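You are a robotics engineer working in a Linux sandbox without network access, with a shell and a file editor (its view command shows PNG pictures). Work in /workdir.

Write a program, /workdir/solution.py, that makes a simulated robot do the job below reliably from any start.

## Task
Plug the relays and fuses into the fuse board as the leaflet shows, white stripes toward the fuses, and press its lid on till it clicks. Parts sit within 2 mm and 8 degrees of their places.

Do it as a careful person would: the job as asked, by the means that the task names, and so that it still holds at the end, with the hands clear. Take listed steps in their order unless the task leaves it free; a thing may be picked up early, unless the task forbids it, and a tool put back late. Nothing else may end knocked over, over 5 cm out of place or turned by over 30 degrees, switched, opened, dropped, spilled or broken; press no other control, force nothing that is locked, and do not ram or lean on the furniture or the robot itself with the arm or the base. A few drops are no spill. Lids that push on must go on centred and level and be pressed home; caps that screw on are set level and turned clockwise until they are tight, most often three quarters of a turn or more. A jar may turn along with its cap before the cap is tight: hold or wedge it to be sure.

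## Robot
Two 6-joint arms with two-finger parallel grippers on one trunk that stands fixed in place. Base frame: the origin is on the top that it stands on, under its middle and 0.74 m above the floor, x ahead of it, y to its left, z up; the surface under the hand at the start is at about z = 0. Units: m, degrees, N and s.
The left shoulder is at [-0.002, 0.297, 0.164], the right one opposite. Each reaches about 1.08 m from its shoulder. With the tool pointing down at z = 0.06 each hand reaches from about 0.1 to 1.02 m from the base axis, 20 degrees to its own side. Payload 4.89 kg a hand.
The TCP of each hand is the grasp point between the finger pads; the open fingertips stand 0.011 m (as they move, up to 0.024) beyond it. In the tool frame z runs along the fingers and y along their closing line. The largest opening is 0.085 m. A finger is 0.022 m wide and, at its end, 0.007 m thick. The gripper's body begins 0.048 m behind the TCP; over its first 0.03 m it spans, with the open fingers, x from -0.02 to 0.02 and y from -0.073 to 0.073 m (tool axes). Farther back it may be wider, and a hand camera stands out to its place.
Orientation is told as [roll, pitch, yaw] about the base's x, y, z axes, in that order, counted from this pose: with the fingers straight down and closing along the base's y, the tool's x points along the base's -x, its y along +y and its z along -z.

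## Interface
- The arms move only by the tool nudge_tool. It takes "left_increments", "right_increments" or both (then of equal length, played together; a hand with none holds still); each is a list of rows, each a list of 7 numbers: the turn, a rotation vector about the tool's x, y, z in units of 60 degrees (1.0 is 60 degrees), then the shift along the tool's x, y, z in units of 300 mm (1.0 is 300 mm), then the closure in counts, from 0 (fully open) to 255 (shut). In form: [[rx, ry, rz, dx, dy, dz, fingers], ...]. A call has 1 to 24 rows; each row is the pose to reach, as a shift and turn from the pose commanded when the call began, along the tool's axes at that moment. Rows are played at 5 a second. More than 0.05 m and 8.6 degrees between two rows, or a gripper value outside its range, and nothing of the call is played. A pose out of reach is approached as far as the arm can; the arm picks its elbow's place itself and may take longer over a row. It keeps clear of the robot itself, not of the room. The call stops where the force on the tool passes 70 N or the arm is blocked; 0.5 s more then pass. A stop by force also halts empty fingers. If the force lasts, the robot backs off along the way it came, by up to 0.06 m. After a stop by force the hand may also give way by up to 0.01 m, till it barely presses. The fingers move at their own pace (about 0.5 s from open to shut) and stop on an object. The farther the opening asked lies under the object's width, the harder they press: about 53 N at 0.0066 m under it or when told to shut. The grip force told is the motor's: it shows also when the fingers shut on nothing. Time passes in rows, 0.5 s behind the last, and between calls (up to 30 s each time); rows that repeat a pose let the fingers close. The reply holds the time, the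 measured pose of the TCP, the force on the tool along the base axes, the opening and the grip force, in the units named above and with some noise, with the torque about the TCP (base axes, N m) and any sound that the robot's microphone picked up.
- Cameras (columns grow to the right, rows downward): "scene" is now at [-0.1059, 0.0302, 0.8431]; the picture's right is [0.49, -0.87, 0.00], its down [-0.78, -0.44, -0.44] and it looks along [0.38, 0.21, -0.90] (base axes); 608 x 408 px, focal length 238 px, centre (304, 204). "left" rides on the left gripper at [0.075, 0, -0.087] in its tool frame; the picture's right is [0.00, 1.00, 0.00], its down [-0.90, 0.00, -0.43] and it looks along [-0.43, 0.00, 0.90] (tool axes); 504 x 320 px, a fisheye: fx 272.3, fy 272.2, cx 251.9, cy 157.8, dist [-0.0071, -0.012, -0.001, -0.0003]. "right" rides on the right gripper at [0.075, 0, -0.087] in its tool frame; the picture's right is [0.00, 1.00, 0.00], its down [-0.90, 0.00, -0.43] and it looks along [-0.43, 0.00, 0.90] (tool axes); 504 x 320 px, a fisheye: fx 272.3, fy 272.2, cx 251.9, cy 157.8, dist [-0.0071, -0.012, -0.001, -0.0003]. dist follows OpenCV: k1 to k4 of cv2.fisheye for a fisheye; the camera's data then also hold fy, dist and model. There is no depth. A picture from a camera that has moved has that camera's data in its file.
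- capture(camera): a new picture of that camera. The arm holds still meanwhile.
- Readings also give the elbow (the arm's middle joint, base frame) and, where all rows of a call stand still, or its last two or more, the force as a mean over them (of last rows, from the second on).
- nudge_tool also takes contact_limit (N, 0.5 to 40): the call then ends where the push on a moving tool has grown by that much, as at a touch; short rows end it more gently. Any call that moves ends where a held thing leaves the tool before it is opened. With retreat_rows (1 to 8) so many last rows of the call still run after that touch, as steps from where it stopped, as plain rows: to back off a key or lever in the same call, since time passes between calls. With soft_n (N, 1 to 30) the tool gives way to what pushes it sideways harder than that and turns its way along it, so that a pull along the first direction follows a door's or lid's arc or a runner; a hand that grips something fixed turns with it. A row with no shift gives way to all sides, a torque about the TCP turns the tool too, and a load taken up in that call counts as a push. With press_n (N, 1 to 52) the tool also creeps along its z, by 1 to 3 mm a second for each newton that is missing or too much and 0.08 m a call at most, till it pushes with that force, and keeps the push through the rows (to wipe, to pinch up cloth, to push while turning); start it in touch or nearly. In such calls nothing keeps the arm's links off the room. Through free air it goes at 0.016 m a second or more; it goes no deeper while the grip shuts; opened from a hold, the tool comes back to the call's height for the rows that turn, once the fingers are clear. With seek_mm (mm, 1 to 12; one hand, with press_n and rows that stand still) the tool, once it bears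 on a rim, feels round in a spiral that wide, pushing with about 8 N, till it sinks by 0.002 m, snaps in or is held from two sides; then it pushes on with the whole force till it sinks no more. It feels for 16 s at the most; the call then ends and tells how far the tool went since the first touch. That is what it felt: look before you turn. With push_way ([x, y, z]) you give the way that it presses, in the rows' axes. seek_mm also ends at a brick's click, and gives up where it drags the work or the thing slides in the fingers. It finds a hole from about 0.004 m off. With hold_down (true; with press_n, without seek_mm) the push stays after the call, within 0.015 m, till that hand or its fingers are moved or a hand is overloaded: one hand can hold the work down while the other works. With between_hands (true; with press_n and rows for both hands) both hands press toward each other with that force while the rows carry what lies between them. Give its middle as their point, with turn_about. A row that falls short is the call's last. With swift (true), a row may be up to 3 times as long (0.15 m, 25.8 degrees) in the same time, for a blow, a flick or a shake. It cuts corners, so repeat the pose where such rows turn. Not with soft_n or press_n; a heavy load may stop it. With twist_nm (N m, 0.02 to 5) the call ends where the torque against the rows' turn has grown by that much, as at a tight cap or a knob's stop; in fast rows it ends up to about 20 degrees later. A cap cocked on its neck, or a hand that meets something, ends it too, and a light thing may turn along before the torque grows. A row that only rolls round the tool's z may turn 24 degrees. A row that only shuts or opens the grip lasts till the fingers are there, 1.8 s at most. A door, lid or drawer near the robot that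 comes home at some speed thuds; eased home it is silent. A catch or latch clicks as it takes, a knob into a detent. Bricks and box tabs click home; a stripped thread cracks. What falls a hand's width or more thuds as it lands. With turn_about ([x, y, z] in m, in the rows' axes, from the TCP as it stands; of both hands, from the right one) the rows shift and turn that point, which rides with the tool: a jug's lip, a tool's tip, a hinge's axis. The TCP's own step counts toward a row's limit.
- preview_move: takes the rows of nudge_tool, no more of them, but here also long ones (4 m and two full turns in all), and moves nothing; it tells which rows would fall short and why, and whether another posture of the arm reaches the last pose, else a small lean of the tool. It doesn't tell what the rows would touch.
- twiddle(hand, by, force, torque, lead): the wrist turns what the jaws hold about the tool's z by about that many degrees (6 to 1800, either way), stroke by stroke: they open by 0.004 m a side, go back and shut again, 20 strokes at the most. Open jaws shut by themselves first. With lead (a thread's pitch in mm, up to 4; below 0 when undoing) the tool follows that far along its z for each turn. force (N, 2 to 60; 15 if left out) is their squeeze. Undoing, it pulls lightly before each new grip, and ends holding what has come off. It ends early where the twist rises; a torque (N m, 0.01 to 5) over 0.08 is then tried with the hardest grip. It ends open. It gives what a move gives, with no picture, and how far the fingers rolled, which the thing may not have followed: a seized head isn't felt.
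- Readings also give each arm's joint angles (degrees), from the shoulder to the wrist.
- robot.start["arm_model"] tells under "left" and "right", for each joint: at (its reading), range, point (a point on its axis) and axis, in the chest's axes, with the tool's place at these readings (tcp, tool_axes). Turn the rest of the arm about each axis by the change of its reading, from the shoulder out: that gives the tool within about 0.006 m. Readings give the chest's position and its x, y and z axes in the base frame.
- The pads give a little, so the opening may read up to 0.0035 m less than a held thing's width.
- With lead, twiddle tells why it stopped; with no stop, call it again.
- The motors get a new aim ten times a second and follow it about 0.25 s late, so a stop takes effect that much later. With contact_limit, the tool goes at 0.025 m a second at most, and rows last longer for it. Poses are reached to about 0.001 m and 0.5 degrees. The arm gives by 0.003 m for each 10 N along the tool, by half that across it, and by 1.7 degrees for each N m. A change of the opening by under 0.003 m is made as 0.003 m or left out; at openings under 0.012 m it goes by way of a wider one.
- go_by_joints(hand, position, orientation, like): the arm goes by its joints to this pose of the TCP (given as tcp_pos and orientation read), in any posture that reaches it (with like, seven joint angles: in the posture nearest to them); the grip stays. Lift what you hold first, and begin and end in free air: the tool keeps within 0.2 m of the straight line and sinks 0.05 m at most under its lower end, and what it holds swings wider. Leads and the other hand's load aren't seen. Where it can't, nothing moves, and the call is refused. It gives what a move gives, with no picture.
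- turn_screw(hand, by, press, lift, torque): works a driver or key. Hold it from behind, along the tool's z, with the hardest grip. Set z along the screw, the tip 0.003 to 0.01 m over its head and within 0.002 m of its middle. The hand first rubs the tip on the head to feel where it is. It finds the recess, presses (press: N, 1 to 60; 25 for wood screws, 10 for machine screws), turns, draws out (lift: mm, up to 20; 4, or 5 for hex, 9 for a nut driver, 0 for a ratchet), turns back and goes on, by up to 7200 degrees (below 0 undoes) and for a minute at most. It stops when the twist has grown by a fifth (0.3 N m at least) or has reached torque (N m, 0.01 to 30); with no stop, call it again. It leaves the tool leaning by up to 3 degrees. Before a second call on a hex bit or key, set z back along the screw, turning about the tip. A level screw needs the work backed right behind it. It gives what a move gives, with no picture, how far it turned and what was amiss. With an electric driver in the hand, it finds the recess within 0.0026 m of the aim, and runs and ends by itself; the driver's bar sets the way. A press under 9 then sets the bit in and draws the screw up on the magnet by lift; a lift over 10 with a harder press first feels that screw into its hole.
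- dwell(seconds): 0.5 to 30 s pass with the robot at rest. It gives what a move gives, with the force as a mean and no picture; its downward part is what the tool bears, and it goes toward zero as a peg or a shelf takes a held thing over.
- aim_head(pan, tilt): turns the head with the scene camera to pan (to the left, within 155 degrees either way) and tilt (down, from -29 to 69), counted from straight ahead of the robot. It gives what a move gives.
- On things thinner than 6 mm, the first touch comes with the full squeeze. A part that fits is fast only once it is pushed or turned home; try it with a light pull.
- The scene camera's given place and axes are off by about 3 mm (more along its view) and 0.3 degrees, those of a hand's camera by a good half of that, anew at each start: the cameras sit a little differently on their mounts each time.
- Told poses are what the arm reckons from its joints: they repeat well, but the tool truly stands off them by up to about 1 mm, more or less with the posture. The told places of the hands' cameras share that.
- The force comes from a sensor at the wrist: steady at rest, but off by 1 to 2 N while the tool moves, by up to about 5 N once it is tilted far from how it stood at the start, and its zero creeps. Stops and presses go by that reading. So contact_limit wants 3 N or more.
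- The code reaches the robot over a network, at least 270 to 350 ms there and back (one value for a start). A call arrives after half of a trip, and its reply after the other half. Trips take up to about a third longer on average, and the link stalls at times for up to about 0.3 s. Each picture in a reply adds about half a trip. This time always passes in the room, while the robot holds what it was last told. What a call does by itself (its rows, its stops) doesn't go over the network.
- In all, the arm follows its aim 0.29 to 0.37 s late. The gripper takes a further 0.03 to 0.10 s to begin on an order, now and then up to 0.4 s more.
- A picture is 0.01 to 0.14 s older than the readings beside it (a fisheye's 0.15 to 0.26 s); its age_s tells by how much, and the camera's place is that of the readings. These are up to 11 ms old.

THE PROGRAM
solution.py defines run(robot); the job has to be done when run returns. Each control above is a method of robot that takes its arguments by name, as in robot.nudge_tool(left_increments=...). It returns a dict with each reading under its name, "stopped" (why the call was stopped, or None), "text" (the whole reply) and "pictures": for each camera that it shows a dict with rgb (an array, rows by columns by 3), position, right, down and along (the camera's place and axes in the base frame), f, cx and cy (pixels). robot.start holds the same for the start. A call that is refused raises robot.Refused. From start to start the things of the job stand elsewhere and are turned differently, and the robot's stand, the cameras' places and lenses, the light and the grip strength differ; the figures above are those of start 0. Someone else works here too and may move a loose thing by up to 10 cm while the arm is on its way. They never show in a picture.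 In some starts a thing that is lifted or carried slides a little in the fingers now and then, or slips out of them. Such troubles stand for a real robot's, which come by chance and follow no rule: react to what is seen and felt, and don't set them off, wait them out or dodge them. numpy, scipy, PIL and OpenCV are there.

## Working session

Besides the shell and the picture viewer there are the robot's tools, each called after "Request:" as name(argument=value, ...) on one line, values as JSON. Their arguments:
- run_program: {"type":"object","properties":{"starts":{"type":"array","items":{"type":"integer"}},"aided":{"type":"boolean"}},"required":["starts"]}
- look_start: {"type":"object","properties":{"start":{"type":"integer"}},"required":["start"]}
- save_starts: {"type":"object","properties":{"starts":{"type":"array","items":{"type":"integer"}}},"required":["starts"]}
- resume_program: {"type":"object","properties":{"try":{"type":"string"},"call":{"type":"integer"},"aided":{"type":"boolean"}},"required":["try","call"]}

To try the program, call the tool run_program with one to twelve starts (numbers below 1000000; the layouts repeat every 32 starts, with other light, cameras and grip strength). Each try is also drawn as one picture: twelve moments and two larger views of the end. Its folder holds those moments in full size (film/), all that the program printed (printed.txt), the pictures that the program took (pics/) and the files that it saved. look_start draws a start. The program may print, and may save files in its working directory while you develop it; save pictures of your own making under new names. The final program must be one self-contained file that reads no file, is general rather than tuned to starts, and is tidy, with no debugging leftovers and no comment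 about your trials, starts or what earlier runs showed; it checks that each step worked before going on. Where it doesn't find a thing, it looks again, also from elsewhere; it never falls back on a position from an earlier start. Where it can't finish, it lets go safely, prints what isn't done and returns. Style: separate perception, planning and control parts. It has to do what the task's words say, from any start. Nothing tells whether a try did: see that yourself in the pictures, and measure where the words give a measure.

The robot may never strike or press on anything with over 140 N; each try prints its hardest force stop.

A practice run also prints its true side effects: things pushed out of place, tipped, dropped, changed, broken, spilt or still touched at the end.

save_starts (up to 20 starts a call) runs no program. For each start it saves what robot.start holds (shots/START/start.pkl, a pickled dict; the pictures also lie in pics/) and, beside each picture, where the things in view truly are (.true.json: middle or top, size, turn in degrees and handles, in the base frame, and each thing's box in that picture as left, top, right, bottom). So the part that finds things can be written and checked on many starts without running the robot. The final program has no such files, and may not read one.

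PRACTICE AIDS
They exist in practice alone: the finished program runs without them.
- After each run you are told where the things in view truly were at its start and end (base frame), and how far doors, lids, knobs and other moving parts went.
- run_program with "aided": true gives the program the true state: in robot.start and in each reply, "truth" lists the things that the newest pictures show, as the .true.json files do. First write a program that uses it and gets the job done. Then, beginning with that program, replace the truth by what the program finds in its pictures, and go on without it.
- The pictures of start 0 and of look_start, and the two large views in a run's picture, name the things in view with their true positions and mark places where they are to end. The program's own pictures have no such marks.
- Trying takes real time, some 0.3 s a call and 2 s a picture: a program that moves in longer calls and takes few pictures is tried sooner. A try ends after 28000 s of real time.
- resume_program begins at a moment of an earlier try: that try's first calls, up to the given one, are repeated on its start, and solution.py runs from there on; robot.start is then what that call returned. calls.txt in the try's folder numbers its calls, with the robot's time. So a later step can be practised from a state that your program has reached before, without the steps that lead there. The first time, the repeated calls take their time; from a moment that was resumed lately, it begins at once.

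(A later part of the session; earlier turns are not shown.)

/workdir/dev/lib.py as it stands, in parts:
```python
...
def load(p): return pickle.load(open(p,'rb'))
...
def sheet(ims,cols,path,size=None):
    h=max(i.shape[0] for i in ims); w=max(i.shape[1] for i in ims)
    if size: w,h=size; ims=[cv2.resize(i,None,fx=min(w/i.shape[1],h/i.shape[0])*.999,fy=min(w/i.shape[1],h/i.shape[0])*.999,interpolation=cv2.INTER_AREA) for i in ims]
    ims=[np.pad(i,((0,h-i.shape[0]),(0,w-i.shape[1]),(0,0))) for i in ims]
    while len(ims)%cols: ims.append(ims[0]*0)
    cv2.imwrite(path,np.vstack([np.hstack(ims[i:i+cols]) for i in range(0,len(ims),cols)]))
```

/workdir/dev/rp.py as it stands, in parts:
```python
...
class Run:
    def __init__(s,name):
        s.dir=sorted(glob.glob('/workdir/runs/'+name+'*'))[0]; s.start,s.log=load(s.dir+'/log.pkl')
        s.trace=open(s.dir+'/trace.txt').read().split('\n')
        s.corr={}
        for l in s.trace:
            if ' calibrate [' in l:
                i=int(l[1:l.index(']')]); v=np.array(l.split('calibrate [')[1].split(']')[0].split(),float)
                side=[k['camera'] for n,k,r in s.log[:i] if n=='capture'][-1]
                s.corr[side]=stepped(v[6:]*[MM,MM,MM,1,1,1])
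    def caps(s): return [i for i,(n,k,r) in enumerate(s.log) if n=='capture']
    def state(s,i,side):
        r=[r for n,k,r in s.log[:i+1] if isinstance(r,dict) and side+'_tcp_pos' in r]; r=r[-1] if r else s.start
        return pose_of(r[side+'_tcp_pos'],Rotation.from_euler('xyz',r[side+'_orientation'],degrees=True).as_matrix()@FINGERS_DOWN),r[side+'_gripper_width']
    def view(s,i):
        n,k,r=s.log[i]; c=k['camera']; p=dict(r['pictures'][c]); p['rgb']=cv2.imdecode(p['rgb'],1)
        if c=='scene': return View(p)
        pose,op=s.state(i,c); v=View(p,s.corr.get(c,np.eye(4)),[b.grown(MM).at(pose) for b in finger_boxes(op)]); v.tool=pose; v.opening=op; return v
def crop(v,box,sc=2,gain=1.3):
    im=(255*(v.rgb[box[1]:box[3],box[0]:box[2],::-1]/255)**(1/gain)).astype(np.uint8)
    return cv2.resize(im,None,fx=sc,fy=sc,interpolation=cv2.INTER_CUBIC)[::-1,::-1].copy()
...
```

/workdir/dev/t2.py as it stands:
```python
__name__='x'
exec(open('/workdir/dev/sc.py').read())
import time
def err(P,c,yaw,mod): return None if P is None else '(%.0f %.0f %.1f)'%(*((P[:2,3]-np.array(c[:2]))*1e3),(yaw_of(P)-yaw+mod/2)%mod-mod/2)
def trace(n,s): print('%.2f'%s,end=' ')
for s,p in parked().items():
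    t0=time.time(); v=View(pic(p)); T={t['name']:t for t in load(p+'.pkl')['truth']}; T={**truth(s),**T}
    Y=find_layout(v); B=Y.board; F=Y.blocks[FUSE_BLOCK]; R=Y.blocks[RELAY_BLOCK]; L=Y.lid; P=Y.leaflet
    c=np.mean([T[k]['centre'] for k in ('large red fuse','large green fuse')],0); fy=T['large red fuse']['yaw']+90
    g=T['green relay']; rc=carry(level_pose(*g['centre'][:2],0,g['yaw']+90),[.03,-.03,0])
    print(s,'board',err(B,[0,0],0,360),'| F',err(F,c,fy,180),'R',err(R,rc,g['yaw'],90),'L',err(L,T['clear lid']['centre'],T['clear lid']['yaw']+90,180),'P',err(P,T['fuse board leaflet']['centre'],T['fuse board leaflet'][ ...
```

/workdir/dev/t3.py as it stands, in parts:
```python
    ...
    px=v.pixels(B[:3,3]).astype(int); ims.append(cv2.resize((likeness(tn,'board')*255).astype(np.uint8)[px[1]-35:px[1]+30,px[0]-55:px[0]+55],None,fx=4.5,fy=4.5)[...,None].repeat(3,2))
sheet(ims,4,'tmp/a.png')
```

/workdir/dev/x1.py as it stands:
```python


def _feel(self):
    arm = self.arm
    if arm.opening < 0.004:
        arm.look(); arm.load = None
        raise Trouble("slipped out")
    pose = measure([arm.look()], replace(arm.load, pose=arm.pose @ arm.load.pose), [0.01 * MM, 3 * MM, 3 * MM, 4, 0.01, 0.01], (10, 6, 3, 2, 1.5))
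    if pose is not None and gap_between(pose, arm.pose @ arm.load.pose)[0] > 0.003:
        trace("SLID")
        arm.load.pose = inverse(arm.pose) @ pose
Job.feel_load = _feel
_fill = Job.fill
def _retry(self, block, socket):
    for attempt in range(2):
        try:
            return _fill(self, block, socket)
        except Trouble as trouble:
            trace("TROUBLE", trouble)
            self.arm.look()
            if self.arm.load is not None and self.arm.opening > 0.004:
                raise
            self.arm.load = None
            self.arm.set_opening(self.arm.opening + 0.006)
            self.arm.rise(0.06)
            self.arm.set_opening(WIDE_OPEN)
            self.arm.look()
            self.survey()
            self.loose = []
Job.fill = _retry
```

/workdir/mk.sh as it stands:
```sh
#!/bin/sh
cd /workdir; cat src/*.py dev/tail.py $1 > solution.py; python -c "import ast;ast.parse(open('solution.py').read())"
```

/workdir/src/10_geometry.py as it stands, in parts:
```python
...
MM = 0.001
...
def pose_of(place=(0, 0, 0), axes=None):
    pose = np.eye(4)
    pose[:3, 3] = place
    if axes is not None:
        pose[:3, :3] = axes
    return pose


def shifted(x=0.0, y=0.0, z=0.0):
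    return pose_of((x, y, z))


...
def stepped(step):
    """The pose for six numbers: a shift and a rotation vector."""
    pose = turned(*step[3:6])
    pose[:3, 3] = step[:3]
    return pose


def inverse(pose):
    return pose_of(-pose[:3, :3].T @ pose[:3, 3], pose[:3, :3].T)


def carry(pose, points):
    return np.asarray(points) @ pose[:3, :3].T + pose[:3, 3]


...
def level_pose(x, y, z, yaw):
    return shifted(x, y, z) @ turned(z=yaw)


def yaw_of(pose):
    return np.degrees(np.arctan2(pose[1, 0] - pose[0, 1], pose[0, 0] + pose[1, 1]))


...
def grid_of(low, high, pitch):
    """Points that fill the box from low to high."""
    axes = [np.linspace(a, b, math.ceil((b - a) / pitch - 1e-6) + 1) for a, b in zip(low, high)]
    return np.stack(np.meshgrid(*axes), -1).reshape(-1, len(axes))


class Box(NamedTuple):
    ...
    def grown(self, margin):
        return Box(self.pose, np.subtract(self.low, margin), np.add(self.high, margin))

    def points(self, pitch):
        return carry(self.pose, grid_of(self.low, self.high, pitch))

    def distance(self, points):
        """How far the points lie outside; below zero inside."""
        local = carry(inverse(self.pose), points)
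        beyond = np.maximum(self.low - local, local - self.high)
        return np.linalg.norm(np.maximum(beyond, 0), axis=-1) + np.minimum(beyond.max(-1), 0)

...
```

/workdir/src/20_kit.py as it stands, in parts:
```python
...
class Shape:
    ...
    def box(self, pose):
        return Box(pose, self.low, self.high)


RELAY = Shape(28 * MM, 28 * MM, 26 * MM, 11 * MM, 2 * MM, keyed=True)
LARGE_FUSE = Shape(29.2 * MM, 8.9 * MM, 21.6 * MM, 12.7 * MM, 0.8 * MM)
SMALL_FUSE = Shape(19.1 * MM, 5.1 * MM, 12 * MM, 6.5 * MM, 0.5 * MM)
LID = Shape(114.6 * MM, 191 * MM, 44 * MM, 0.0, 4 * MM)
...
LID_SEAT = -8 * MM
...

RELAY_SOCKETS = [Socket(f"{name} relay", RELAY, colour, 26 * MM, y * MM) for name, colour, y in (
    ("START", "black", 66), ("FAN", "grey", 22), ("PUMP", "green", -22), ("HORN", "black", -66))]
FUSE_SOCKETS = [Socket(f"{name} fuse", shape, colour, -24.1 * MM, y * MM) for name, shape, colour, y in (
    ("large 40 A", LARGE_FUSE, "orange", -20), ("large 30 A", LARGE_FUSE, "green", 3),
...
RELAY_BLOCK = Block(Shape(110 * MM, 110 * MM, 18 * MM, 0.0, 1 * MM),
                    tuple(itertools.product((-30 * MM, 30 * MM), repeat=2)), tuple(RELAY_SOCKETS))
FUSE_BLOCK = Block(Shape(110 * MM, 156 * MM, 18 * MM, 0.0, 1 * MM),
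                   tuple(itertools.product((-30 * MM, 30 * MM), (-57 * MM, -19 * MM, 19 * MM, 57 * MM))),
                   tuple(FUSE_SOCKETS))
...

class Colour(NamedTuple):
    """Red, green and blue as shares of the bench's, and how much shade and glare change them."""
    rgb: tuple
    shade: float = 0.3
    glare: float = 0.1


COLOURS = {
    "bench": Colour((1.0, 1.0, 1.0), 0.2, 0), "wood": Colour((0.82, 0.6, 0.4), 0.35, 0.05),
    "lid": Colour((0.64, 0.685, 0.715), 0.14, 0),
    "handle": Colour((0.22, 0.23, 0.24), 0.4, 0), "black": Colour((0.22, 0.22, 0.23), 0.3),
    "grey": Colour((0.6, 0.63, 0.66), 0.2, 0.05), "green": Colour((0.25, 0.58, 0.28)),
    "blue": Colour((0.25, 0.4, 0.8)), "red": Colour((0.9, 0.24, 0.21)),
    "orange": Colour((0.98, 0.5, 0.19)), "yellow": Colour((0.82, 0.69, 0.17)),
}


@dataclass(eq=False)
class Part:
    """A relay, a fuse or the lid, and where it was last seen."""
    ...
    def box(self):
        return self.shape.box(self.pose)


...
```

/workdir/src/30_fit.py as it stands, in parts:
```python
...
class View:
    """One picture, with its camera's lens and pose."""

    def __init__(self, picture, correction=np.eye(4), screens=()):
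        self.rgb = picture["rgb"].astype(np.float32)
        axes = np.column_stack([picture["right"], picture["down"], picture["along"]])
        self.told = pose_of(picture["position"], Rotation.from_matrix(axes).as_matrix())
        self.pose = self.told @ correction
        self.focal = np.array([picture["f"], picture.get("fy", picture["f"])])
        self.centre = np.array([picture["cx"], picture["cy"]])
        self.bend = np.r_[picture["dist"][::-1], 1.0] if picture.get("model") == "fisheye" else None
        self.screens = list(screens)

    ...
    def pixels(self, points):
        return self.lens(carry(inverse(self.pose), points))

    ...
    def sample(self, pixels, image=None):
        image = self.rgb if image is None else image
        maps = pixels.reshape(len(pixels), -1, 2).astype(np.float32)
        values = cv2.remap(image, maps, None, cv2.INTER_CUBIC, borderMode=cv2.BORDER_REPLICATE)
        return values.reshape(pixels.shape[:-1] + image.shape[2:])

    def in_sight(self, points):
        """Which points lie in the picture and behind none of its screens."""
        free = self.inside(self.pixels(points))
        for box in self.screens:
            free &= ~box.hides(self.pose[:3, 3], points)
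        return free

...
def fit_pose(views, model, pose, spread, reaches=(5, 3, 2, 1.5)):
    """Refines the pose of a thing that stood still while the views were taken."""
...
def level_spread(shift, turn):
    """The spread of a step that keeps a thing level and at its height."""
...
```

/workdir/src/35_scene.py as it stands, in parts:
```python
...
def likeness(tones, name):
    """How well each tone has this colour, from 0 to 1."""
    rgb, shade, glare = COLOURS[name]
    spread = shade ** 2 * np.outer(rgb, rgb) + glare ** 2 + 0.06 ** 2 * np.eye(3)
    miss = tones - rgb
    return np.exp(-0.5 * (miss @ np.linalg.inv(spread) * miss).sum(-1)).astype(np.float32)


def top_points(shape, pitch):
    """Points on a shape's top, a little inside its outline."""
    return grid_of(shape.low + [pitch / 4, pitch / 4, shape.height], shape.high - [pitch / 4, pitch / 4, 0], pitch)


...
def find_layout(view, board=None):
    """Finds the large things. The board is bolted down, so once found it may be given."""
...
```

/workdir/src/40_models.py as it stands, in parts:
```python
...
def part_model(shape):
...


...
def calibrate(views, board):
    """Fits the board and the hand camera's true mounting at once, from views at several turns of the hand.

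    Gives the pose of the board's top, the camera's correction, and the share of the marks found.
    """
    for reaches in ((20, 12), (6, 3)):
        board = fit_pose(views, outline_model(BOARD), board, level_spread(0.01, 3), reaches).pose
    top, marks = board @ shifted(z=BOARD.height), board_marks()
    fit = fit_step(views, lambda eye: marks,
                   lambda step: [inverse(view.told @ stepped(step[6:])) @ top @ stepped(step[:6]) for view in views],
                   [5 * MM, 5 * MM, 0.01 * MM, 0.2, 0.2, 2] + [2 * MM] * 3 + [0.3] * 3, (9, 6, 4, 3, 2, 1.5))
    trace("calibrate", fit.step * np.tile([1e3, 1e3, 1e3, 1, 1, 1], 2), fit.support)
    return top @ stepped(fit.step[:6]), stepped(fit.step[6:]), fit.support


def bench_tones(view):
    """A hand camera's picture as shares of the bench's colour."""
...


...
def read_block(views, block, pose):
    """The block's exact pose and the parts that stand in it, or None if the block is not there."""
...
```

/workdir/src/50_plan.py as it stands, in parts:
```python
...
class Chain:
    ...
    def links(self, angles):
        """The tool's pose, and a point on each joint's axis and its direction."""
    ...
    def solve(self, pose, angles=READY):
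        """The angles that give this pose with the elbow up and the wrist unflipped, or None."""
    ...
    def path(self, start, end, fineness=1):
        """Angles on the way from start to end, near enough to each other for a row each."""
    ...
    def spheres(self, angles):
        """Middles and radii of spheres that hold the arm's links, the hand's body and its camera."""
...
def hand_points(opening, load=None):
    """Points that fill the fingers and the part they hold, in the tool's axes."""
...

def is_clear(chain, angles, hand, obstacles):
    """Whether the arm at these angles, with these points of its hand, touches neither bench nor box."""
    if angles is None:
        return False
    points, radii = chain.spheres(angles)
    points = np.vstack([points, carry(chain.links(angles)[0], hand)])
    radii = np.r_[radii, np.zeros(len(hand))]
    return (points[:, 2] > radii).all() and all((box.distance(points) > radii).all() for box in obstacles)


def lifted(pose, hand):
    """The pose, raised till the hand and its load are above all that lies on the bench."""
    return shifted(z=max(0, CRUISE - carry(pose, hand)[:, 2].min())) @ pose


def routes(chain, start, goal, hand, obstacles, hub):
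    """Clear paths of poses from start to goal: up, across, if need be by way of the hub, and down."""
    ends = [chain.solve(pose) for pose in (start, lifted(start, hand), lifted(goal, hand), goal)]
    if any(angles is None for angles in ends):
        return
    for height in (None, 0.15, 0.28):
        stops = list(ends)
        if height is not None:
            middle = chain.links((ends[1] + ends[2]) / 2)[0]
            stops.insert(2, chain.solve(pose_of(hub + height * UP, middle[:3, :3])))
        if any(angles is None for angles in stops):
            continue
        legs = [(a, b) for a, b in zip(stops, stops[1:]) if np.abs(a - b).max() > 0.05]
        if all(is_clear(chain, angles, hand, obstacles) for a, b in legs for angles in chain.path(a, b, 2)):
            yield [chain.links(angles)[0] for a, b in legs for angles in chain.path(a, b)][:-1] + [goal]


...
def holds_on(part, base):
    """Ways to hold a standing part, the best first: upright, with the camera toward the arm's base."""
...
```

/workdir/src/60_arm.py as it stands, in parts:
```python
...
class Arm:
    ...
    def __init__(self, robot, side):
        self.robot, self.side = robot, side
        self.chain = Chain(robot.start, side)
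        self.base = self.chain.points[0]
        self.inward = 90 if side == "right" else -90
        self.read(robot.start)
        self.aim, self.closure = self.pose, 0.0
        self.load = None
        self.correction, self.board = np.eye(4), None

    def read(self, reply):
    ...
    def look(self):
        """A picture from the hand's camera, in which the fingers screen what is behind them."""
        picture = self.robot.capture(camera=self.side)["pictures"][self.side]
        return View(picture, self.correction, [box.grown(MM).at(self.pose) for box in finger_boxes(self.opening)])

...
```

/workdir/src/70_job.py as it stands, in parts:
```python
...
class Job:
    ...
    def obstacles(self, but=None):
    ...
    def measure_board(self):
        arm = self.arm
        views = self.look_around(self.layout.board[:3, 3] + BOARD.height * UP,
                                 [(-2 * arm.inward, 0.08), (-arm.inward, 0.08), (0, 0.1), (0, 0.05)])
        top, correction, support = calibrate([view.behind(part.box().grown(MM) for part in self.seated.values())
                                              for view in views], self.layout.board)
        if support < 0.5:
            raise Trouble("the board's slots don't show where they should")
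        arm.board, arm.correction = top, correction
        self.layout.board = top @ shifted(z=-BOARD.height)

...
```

```bash
cd /workdir && python - <<'E'
import re
p='src/30_fit.py'; s=open(p).read()
old=s[s.index('    def __init__(self, picture, correction'):s.index('        self.focal =')]
s=s.replace(old,'''    def __init__(self, picture, pose=None, screens=()):
        self.rgb = picture["rgb"].astype(np.float32)
        axes = Rotation.from_matrix(np.column_stack([picture["right"], picture["down"], picture["along"]]))
        self.pose = pose_of(picture["position"], axes.as_matrix()) if pose is None else pose
''')
open(p,'w').write(s)
p='src/40_models.py'; s=open(p).read()
s=s.replace("inverse(view.told @ stepped(step[6:]))","inverse(view.pose @ stepped(step[6:]))")
open(p,'w').write(s)
p='src/60_arm.py'; s=open(p).read()
s=s.replace("self.correction, self.board = np.eye(4), None","self.mount = inverse(self.pose) @ View(robot.start[\"pictures\"][side]).pose\n        self.board = None")
s=s.replace("View(picture, self.correction, [box","View(picture, self.pose @ self.mount,\n                    [box")
open(p,'w').write(s)
p='src/70_job.py'; s=open(p).read()
s=s.replace("arm.board, arm.correction = top, correction","arm.board, arm.mount = top, arm.mount @ correction")
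open(p,'w').write(s)
p='dev/rp.py'; s=open(p).read()
old=s[s.index("        s.corr={}"):s.index("    def caps")]
s=s.replace(old,'''        s.mount={}; s.board={}
        for side in ('left','right'):
            s.mount[side]=inverse(s.state(-1,side)[0])@View(s.start['pictures'][side]).pose
        cache=s.dir+'/cal.pkl'
        if os.path.exists(cache): s.mount,s.board=load(cache); return
        b=None
        for l in s.trace:
            if ' calibrate [' in l:
                i=int(l[1:l.index(']')]); cs=[j for j in s.caps() if j<i]; side=s.log[cs[-1]][1]['camera']
                if side in s.board: continue
                if b is None: b=find_layout(s.view([j for j in cs if s.log[j][1]['camera']=='scene'][0])).board
                vs=[s.view(j) for j in cs[-4:] if s.log[j][1]['camera']==side]
                top,c,sup=calibrate(vs,b); s.mount[side]=s.mount[side]@c; s.board[side]=top; b=top@shifted(z=-.04)
        pickle.dump((s.mount,s.board),open(cache,'wb'))
''').replace("View(p,s.corr.get(c,np.eye(4)),","View(p,pose@s.mount[c],")
s+='''
def truth_parts(r,i):
    out=[]
    for t in r.log[i][2].get('truth',[]):
        w=t['name'].split()
        if w[-1] not in('relay','fuse'): continue
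        shape=RELAY if w[-1]=='relay' else LARGE_FUSE if w[0]=='large' else SMALL_FUSE
        c=t['centre']; out.append(Part(shape,w[-2],level_pose(c[0],c[1],c[2]-(shape.height+shape.pins)/2+shape.pins,t['yaw']+90)))
    return out
'''
open(p,'w').write(s)
E
cat > dev/t5.py <<'E'
exec(open('/workdir/dev/rp.py').read())
S={}
for name in ('016_start1','016_start2','016_start3','016_start4'):
    r=Run(name); print(name,[(k,(v[:3,3]*1e3).round(1),round(yaw_of(v),2)) for k,v in r.board.items()])
    for l in r.trace:
        if '] block [' in l:
            i=int(l[1:l.index(']')]); cs=[j for j in r.caps() if j<i][-2:]
            for j in cs:
                v=r.view(j); tn=bench_tones(v)
                for p in truth_parts(r,j):
                    if p.pose[2,3]>0.025 or np.linalg.norm(p.pose[:2,3]-v.tool[:2,3])>0.12: continue
                    p.pose[2,3]=0.018
                    p.pose=fit_pose([v],part_model(p.shape),p.pose,level_spread(.002,1)).pose
                    pts=p.box().grown(-1.2*MM).points(p.shape.height/8); pts=pts[v.in_sight(pts)]
                    if len(pts): S.setdefault((p.colour,round(p.shape.length*1e3)),[]).append(v.sample(v.pixels(pts)[None],tn)[0])
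pickle.dump(S,open('tmp/S.pkl','wb'))
for k in sorted(S):
    a=np.vstack(S[k]); h=cv2.cvtColor(a[None].astype(np.float32),cv2.COLOR_RGB2HSV)[0]; h[:,0]=(h[:,0]+60)%360-60
    print(k,len(S[k]),'rgb',np.median(a,0),'hue',np.percentile(h[:,0],[10,50,90]).round(),'sat',np.percentile(h[:,1],[10,50,90]).round(2),'val',np.percentile(h[:,2],[10,50,90]).round(2),'lik',np.round([likeness(x,k[0]).mean() for x in S[k]],2).min())
E
python dev/t5.py
```

```text
016_start1 [('right', array([180.6,  -0. ,  40. ]), np.float64(-0.08)), ('left', array([181.1,   0.3,  40. ]), np.float64(-0.09))]
016_start2 [('right', array([181.4, -50.8,  40. ]), np.float64(-0.28)), ('left', array([181.2, -49.6,  40. ]), np.float64(0.12))]
016_start3 [('right', array([180.6,  -0.2,  40. ]), np.float64(0.12)), ('left', array([180.9,  -0. ,  40. ]), np.float64(-0.16))]
016_start4 [('right', array([181.4,  -0.4,  40. ]), np.float64(-0.19)), ('left', array([181.1,  -0. ,  40. ]), np.float64(0.22))]
('black', 28) 16 rgb [0.338 0.335 0.335] hue [ -0.  36. 228.] sat [0.01 0.04 0.16] val [0.17 0.34 0.81] lik 0.27
('blue', 19) 20 rgb [0.384 0.518 0.875] hue [219. 222. 227.] sat [0.21 0.51 0.72] val [0.77 0.88 1.03] lik 0.21
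('blue', 29) 20 rgb [0.293 0.412 0.726] hue [218. 224. 235.] sat [0.21 0.48 0.76] val [0.44 0.73 1.03] lik 0.17
('green', 28) 8 rgb [0.327 0.634 0.386] hue [ 86. 127. 132.] sat [0.12 0.45 0.57] val [0.29 0.63 0.91] lik 0.3
('green', 29) 8 rgb [0.159 0.386 0.163] hue [109. 122. 137.] sat [0.26 0.62 0.68] val [0.31 0.39 0.64] lik 0.4
('grey', 28) 8 rgb [0.521 0.533 0.551] hue [ 19. 210. 233.] sat [0.01 0.04 0.11] val [0.26 0.55 0.76] lik 0.33
('orange', 29) 8 rgb [0.972 0.519 0.224] hue [21. 23. 24.] sat [0.68 0.76 0.83] val [0.69 0.97 1.24] lik 0.51
('red', 19) 20 rgb [0.543 0.186 0.149] hue [ 1.  5. 11.] sat [0.39 0.74 0.85] val [0.4  0.54 0.86] lik 0.25
('red', 29) 20 rgb [1.135 0.66  0.649] hue [0. 2. 6.] sat [0.18 0.45 0.65] val [0.93 1.14 1.35] lik 0.0
('yellow', 19) 20 rgb [0.622 0.516 0.129] hue [43. 47. 49.] sat [0.75 0.81 0.89] val [0.5  0.62 0.8 ] lik 0.62
('yellow', 29) 20 rgb [0.812 0.676 0.145] hue [44. 48. 49.] sat [0.72 0.81 0.89] val [0.59 0.81 0.94] lik 0.62
```

```bash
cd /workdir && cat > dev/t6.py <<'E'
exec(open('/workdir/dev/rp.py').read())
ims=[]
for name in ('016_start1','016_start2','016_start3','016_start4'):
    r=Run(name)
    for l in [l for l in r.trace if '] block [' in l][:2]:
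            i=int(l[1:l.index(']')]); cs=[j for j in r.caps() if j<i][-2:]
            for j in cs:
                v=r.view(j); tn=bench_tones(v); ims.append(crop(v,(102,20,402,300),1,1)); out=[]
                for p in truth_parts(r,j):
                    if p.pose[2,3]>0.025 or np.linalg.norm(p.pose[:2,3]-v.tool[:2,3])>0.12: continue
                    p.pose[2,3]=0.018
                    if p.colour in('black','grey'):
                        pts=carry(p.pose,top_points(RELAY,.003)); pts=pts[v.in_sight(pts)]
                        if len(pts): out.append((p.colour,np.percentile(v.sample(v.pixels(pts)[None],tn)[0].mean(1),[10,25]).round(2).tolist()))
                for t in r.log[j][2]['truth']:
                    if 'block' in t['name'] and np.linalg.norm(np.array(t['centre'][:2])-v.tool[:2,3])<.1:
                        pts=carry(level_pose(*t['centre'][:2],0,t['yaw']+90),grid_of((-.008,-.05,.018),(.008,.05,.018),.003)); pts=pts[v.in_sight(pts)]
                        a=v.sample(v.pixels(pts)[None],tn); h=cv2.cvtColor(a.astype(np.float32),cv2.COLOR_RGB2HSV)[0]
                        out.append(('wood',np.percentile(h,[10,50,90],axis=0).T.round(2).tolist()))
                print(name,j,out)
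sheet(ims,4,'tmp/a.png')
E
python dev/t6.py
```

```text
016_start1 22 [('black', [0.23, 0.29]), ('grey', [0.46, 0.48]), ('black', [0.15, 0.19]), ('wood', [[26.93, 28.56, 30.69], [0.42, 0.46, 0.51], [0.3, 0.39, 0.46]])]
016_start1 25 [('black', [0.2, 0.25]), ('grey', [0.52, 0.55]), ('black', [0.2, 0.24]), ('wood', [[27.42, 29.72, 32.03], [0.43, 0.46, 0.5], [0.31, 0.37, 0.46]])]
016_start1 126 [('wood', [[28.32, 29.8, 31.67], [0.46, 0.48, 0.49], [0.52, 0.58, 0.68]])]
016_start1 129 [('wood', [[29.22, 30.44, 32.51], [0.47, 0.5, 0.51], [0.56, 0.64, 0.72]])]
016_start2 22 [('black', [0.27, 0.36]), ('grey', [0.47, 0.5]), ('black', [0.14, 0.16]), ('wood', [[27.5, 28.52, 29.97], [0.44, 0.46, 0.49], [0.38, 0.45, 0.5]])]
016_start2 25 [('black', [0.24, 0.29]), ('grey', [0.48, 0.53]), ('black', [0.16, 0.19]), ('wood', [[27.41, 28.8, 30.32], [0.4, 0.43, 0.46], [0.35, 0.41, 0.49]])]
016_start2 122 [('wood', [[28.04, 29.06, 30.46], [0.47, 0.48, 0.49], [0.54, 0.59, 0.68]])]
016_start2 125 [('wood', [[28.1, 28.93, 30.26], [0.49, 0.51, 0.52], [0.63, 0.66, 0.71]])]
016_start3 22 [('black', [0.26, 0.34]), ('grey', [0.39, 0.41]), ('black', [0.15, 0.16]), ('wood', [[25.1, 26.97, 28.65], [0.39, 0.45, 0.52], [0.3, 0.37, 0.44]])]
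016_start3 25 [('black', [0.22, 0.26]), ('grey', [0.42, 0.48]), ('black', [0.17, 0.18]), ('wood', [[26.0, 27.67, 29.48], [0.43, 0.46, 0.51], [0.28, 0.31, 0.41]])]
016_start3 126 [('wood', [[27.32, 28.99, 31.93], [0.46, 0.48, 0.5], [0.49, 0.56, 0.71]])]
016_start3 129 [('wood', [[27.83, 29.26, 32.07], [0.47, 0.5, 0.51], [0.5, 0.63, 0.75]])]
016_start4 22 [('black', [0.26, 0.36]), ('grey', [0.49, 0.51]), ('black', [0.15, 0.17]), ('wood', [[26.99, 28.06, 29.36], [0.42, 0.46, 0.51], [0.36, 0.45, 0.5]])]
016_start4 25 [('black', [0.25, 0.29]), ('grey', [0.49, 0.56]), ('black', [0.18, 0.2]), ('wood', [[27.54, 28.76, 29.89], [0.4, 0.42, 0.46], [0.33, 0.41, 0.49]])]
016_start4 123 [('wood', [[26.71, 28.74, 30.82], [0.47, 0.49, 0.51], [0.56, 0.61, 0.67]])]
016_start4 126 [('wood', [[27.4, 28.86, 30.61], [0.49, 0.51, 0.53], [0.63, 0.67, 0.7]])]
```

View /workdir/tmp/a.png

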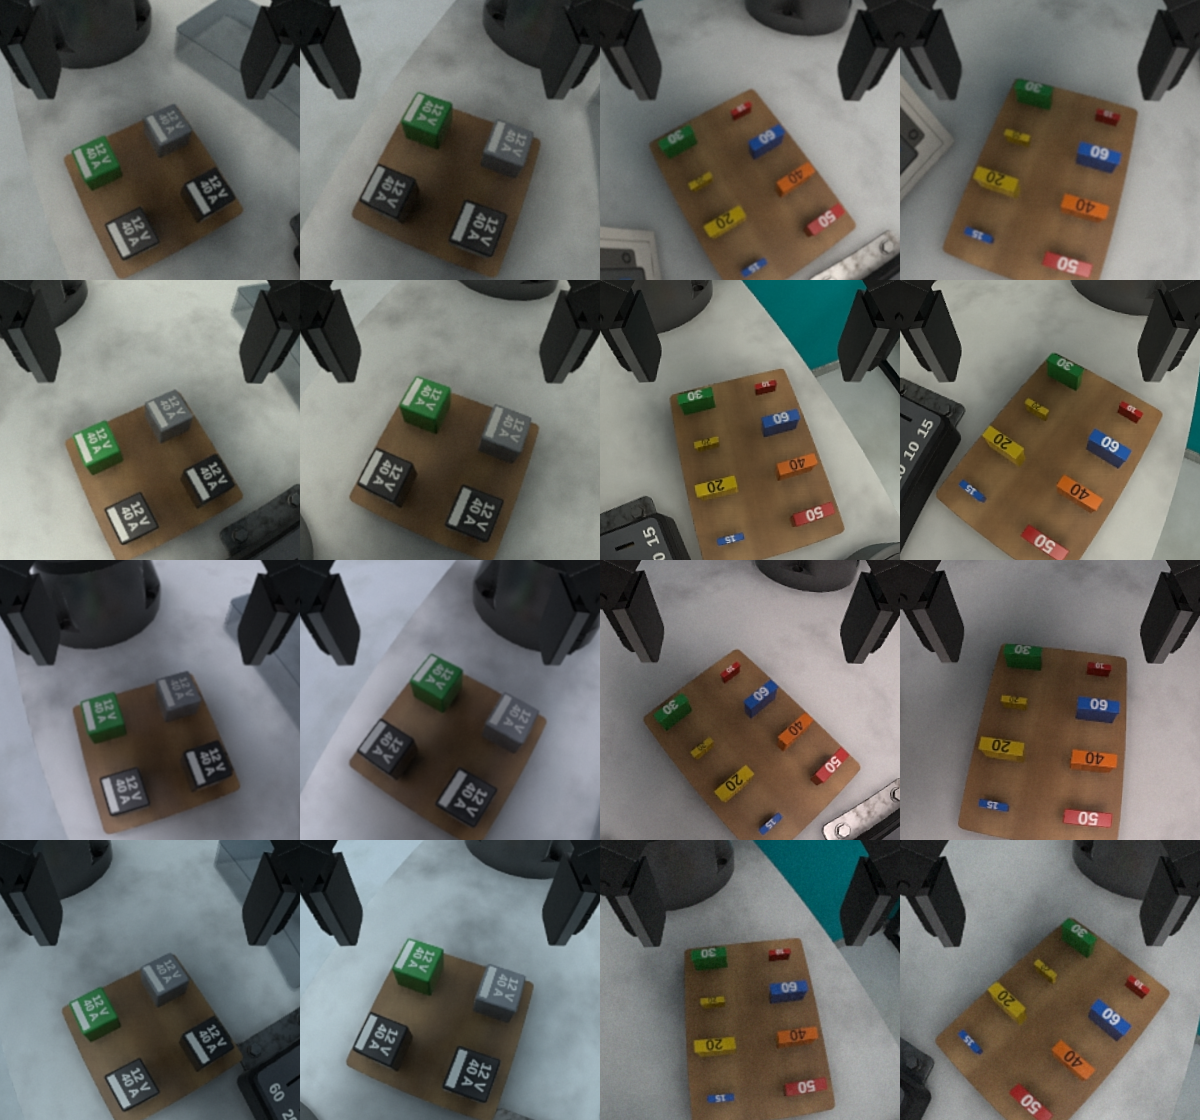

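```bash
cd /workdir && tail -32 runs/016_start2/trace.txt | head -14 | cut -c1-150; python - <<'E'
exec(open('/workdir/dev/rp.py').read())
r=Run('016_start2')
sc=[j for j in r.caps() if r.log[j][1]['camera']=='scene'][-1]
L=find_layout(r.view(sc)); print(L.lid[:3,3],L.leaflet[:3,3],yaw_of(L.leaflet),L.board[:3,3],L.wall)
for n,k,rep in r.log[-8:]: print(n, rep['text'][:300] if n=='preview_move' else '')
class R: start=r.start
j=Job(R); j.layout=L; j.lid=Part(LID,'lid',L.lid)
ch=j.arms['right'].chain; tool,op=r.state(len(r.log),'right'); print(tool)
hold=holds_on(j.lid,ch.points[0])[0]; load=Part(LID,'lid',inverse(hold)); hand=hand_points(op,load)
goal=shifted(z=.043)@r.board['right']@shifted(z=LID_SEAT)@hold
obs=j.obstacles(j.lid)
for nm,p in (('start',tool),('up',lifted(tool,hand)),('upgoal',lifted(goal,hand)),('goal',goal)):
    a=ch.solve(p); pts,rad=ch.spheres(a); hp=carry(p,hand)
    print(nm,[round(1e3*(b.distance(pts)-rad).min()) for b in obs],[round(1e3*b.distance(hp).min()) for b in obs])
E
```

```text
[283] measure yellow [ 0.34 -0.56  0.27 -0.16  0.02 -0.01] 0.898 44 0.232
[287] sweep 0.881
[287] sweep 0.860
[287] sweep 0.783
[287] sweep 0.956
[289] hold lid 0.0000 90.000
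[292] measure lid [ 2.33 -3.18  0.   -0.   -0.   -0.19] 0.864 140 1
[294] settle [ 0.36 -0.69  0.4 ]
[295] settle [0.36 0.41 0.6 ]
[296] width 0.0100
[297] measure lid [ 0.   -0.76  0.81 -0.38  0.    0.  ] 0.705 67 1
Traceback (most recent call last):
  File "solution.py", line 1208, in run
    _run(_Recorder(robot))
[0.332 0.185 0.   ] [ 0.406 -0.142  0.   ] -4.5 [ 0.18  -0.045  0.   ] -0.5819672131147541
nudge_tool 
capture 
nudge_tool 
nudge_tool 
nudge_tool 
nudge_tool 
capture 
nudge_tool 
[[-0.063 -0.998  0.002  0.334]
 [-0.998  0.063 -0.002  0.181]
 [ 0.002 -0.002 -1.     0.077]
 [ 0.     0.     0.     1.   ]]
start [241, 150, 178, 42, 201, 129] [200, 56, 659, -4, 105, 235]
up [246, 217, 178, 87, 263, 129] [200, 72, 659, -3, 125, 245]
upgoal [146, 190, 37, 196, 246, 126] [44, 45, 430, 90, 77, 68]
goal [137, 180, 42, 191, 238, 126] [44, 35, 430, 85, 69, 58]
```

```bash
cd /workdir && python - <<'E'
p='src/20_kit.py'; s=open(p).read()
old=s[s.index('class Colour(NamedTuple):'):s.index('@dataclass(eq=False)')]
s=s.replace(old,'''class Colour(NamedTuple):
    """Ranges of hue, saturation and value, where the bench counts as white."""
    hue: tuple = (-999, 999)
    saturation: tuple = (-1, 0.27)
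    value: tuple = (0.2, 9)


COLOURS = {
    "lid": Colour(value=(0.56, 0.86)), "handle": Colour(value=(-1, 0.42)),
    "black": Colour(value=(-1, 0.38)), "grey": Colour(value=(0.36, 0.8)),
    "red": Colour((-15, 14), (0.2, 2)), "orange": Colour((16, 28), (0.66, 2), (0.5, 9)),
    "yellow": Colour((39, 62), (0.35, 2)), "green": Colour((90, 155), (0.22, 2), (0.12, 9)),
    "blue": Colour((207, 245), (0.22, 2), (0.3, 9)), "wood": Colour((22, 38), (0.33, 0.64), (0.12, 9)),
}


''')
s=s.replace("colour, 26 * MM, y * MM","colour, 26.8 * MM, y * MM").replace("-24.1 * MM","-23.3 * MM")
open(p,'w').write(s)
p='src/35_scene.py'; s=open(p).read()
old=s[s.index('    rgb, shade, glare = COLOURS[name]'):s.index('def top_points')]
s=s.replace(old,'''    hsv = cv2.cvtColor(np.maximum(tones, 1e-3).astype(np.float32), cv2.COLOR_RGB2HSV)
    hsv[..., 0] = (hsv[..., 0] + 60) % 360 - 60
    low, high = np.array(COLOURS[name], np.float32).T
    return np.clip(0.5 + np.minimum(hsv - low, high - hsv) / np.float32([6, 0.1, 0.12]), 0, 1).prod(-1)


''')
open(p,'w').write(s)
p='src/50_plan.py'; s=open(p).read()
old=s[s.index('def is_clear('):s.index('def lifted(')]
s=s.replace(old,'''def clearances(chain, angles, hand, obstacles):
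    """How far the arm at these angles, with these points of its hand, keeps off the bench and each box."""
    points, radii = chain.spheres(angles)
    points = np.vstack([points, carry(chain.links(angles)[0], hand)])
    radii = np.r_[radii, np.zeros(len(hand))]
    return np.array([(points[:, 2] - radii).min()] + [(box.distance(points) - radii).min() for box in obstacles])


def is_clear(chain, angles, hand, obstacles, least=0.0):
    return angles is not None and (clearances(chain, angles, hand, obstacles) > least).all()


''')
s=s.replace('''        return
    for height in (None, 0.15, 0.28):''','''        return
    least = np.minimum(clearances(chain, ends[0], hand, obstacles) - 2 * MM, 0)
    for height in (None, 0.15, 0.28):''').replace("is_clear(chain, angles, hand, obstacles) for a, b in legs","is_clear(chain, angles, hand, obstacles, least) for a, b in legs")
open(p,'w').write(s)
p='dev/x1.py'; s=open(p).read()
s=s.replace("if pose is not None and gap","if arm.load.shape != LID and pose is not None and gap")
open(p,'w').write(s)
E
cat > dev/t7.py <<'E'
exec(open('/workdir/dev/rp.py').read())
np.set_printoptions(precision=2)
def trace(*a):
    if a[0]=='scores': 
        m=a[1]; print('   ',np.sort(m,1)[:,-1],np.sort(m,1)[:,-2])
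for name in sys.argv[1:]:
    r=Run(name); L=find_layout(r.view(r.caps()[0]))
    for b,l in zip((RELAY_BLOCK,FUSE_BLOCK),[l for l in r.trace if '] block [' in l][:2]):
        i=int(l[1:l.index(']')]); vs=[r.view(j) for j in r.caps() if j<i][-2:]
        pose,parts=read_block(vs,b,L.blocks[b]); print(name,[p.colour for p in parts])
E
python dev/t7.py 015 016_start1 016_start2 016_start3 016_start4; python dev/t2.py 2>&1 | tail -24 | cut -c1-200
```

```text
    [0.46 0.71 0.59 0.59] [0.46 0.02 0.59 0.21]
015 ['black', 'green', 'black', 'grey']
    [0.89 0.78 0.94 0.88 0.89 0.98 0.98 0.85] [0.38 0.69 0.   0.29 0.01 0.5  0.58 0.24]
015 ['red', 'blue', 'orange', 'red', 'green', 'yellow', 'yellow', 'blue']
    [0.53 0.68 0.58 0.5 ] [0.53 0.16 0.58 0.23]
016_start1 ['black', 'green', 'black', 'grey']
    [0.92 0.84 0.97 0.79 0.91 1.   1.   0.88] [0.4  0.67 0.   0.36 0.   0.55 0.52 0.22]
016_start1 ['red', 'blue', 'orange', 'red', 'green', 'yellow', 'yellow', 'blue']
    [0.49 0.68 0.57 0.66] [0.49 0.   0.57 0.21]
016_start2 ['black', 'green', 'black', 'grey']
    [0.9  0.82 0.89 0.8  0.9  0.98 0.96 0.91] [0.39 0.62 0.   0.46 0.   0.49 0.6  0.23]
016_start2 ['red', 'blue', 'orange', 'red', 'green', 'yellow', 'yellow', 'blue']
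    [0.55 0.69 0.61 0.68] [0.55 0.2  0.61 0.29]
016_start3 ['black', 'green', 'black', 'grey']
    [0.97 0.84 0.93 0.85 0.91 0.99 0.98 0.92] [0.43 0.66 0.   0.49 0.   0.51 0.58 0.23]
016_start3 ['red', 'blue', 'orange', 'red', 'green', 'yellow', 'yellow', 'blue']
    [0.52 0.68 0.63 0.61] [0.52 0.02 0.63 0.2 ]
016_start4 ['black', 'green', 'black', 'grey']
    [0.94 0.78 0.95 0.86 0.86 0.97 0.98 0.89] [0.4  0.65 0.   0.43 0.   0.49 0.6  0.25]
016_start4 ['red', 'blue', 'orange', 'red', 'green', 'yellow', 'yellow', 'blue']
0.87 0.83 0.75 0.84 0.96 0 board (176 -3 1.0) | F (-1 -3 0.7) R (-4 1 0.7) L (-4 3 0.0) P (4 2 0.0) -0.543 4.5s
0.91 0.84 0.77 0.86 0.99 1 board (177 3 0.1) | F (-1 0 0.2) R (-1 0 -0.5) L (-1 -0 -0.4) P (-0 -3 -0.5) -0.543 4.8s
0.90 0.86 0.75 0.83 0.92 2 board (180 -44 -0.0) | F (3 4 0.5) R (1 1 0.7) L (-2 1 -0.2) P (-1 4 1.0) -0.582 4.2s
0.89 0.86 0.78 0.88 0.97 3 board (176 3 0.1) | F (-1 2 0.2) R (-1 1 -0.1) L (-3 1 0.2) P (1 -3 1.0) -0.538 4.7s
0.88 0.86 0.75 0.84 0.98 4 board (182 -0 -0.4) | F (3 3 -0.9) R (5 4 -0.2) L (7 4 -0.3) P (8 -2 -0.5) -0.538 4.9s
0.93 0.89 0.79 0.86 1.00 5 board (174 9 0.1) | F (-3 5 -0.4) R (-3 5 0.2) L (-4 5 0.1) P (-0 7 -0.5) -0.533 4.7s
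0.92 0.88 0.78 0.86 0.93 6 board (186 -47 0.1) | F (8 -1 0.2) R (9 0 0.0) L (10 1 0.0) P (15 -6 0.0) -0.596 4.2s
0.93 0.87 0.77 0.87 1.00 7 board (177 9 -0.4) | F (-1 6 -0.3) R (1 6 0.0) L (2 6 -0.5) P (2 3 0.0) -0.533 4.7s
0.92 0.85 0.77 0.84 0.96 8 board (183 -3 0.1) | F (6 -0 0.3) R (5 0 -0.3) L (5 1 0.0) P (7 -5 0.5) -0.538 4.3s
0.92 0.84 0.78 0.86 1.00 9 board (181 -7 -0.0) | F (4 -4 0.3) R (4 -3 -0.2) L (3 -4 -0.3) P (4 -5 0.0) -0.543 4.6s
0.83 0.84 0.73 0.86 0.93 19 board (183 1 0.3) | F (6 4 1.1) R (5 5 -0.0) L (6 5 0.1) P (10 5 0.0) -0.533 4.3s
```

```bash
cd /workdir && ./mk.sh dev/x1.py
```

```text
(no output)
```

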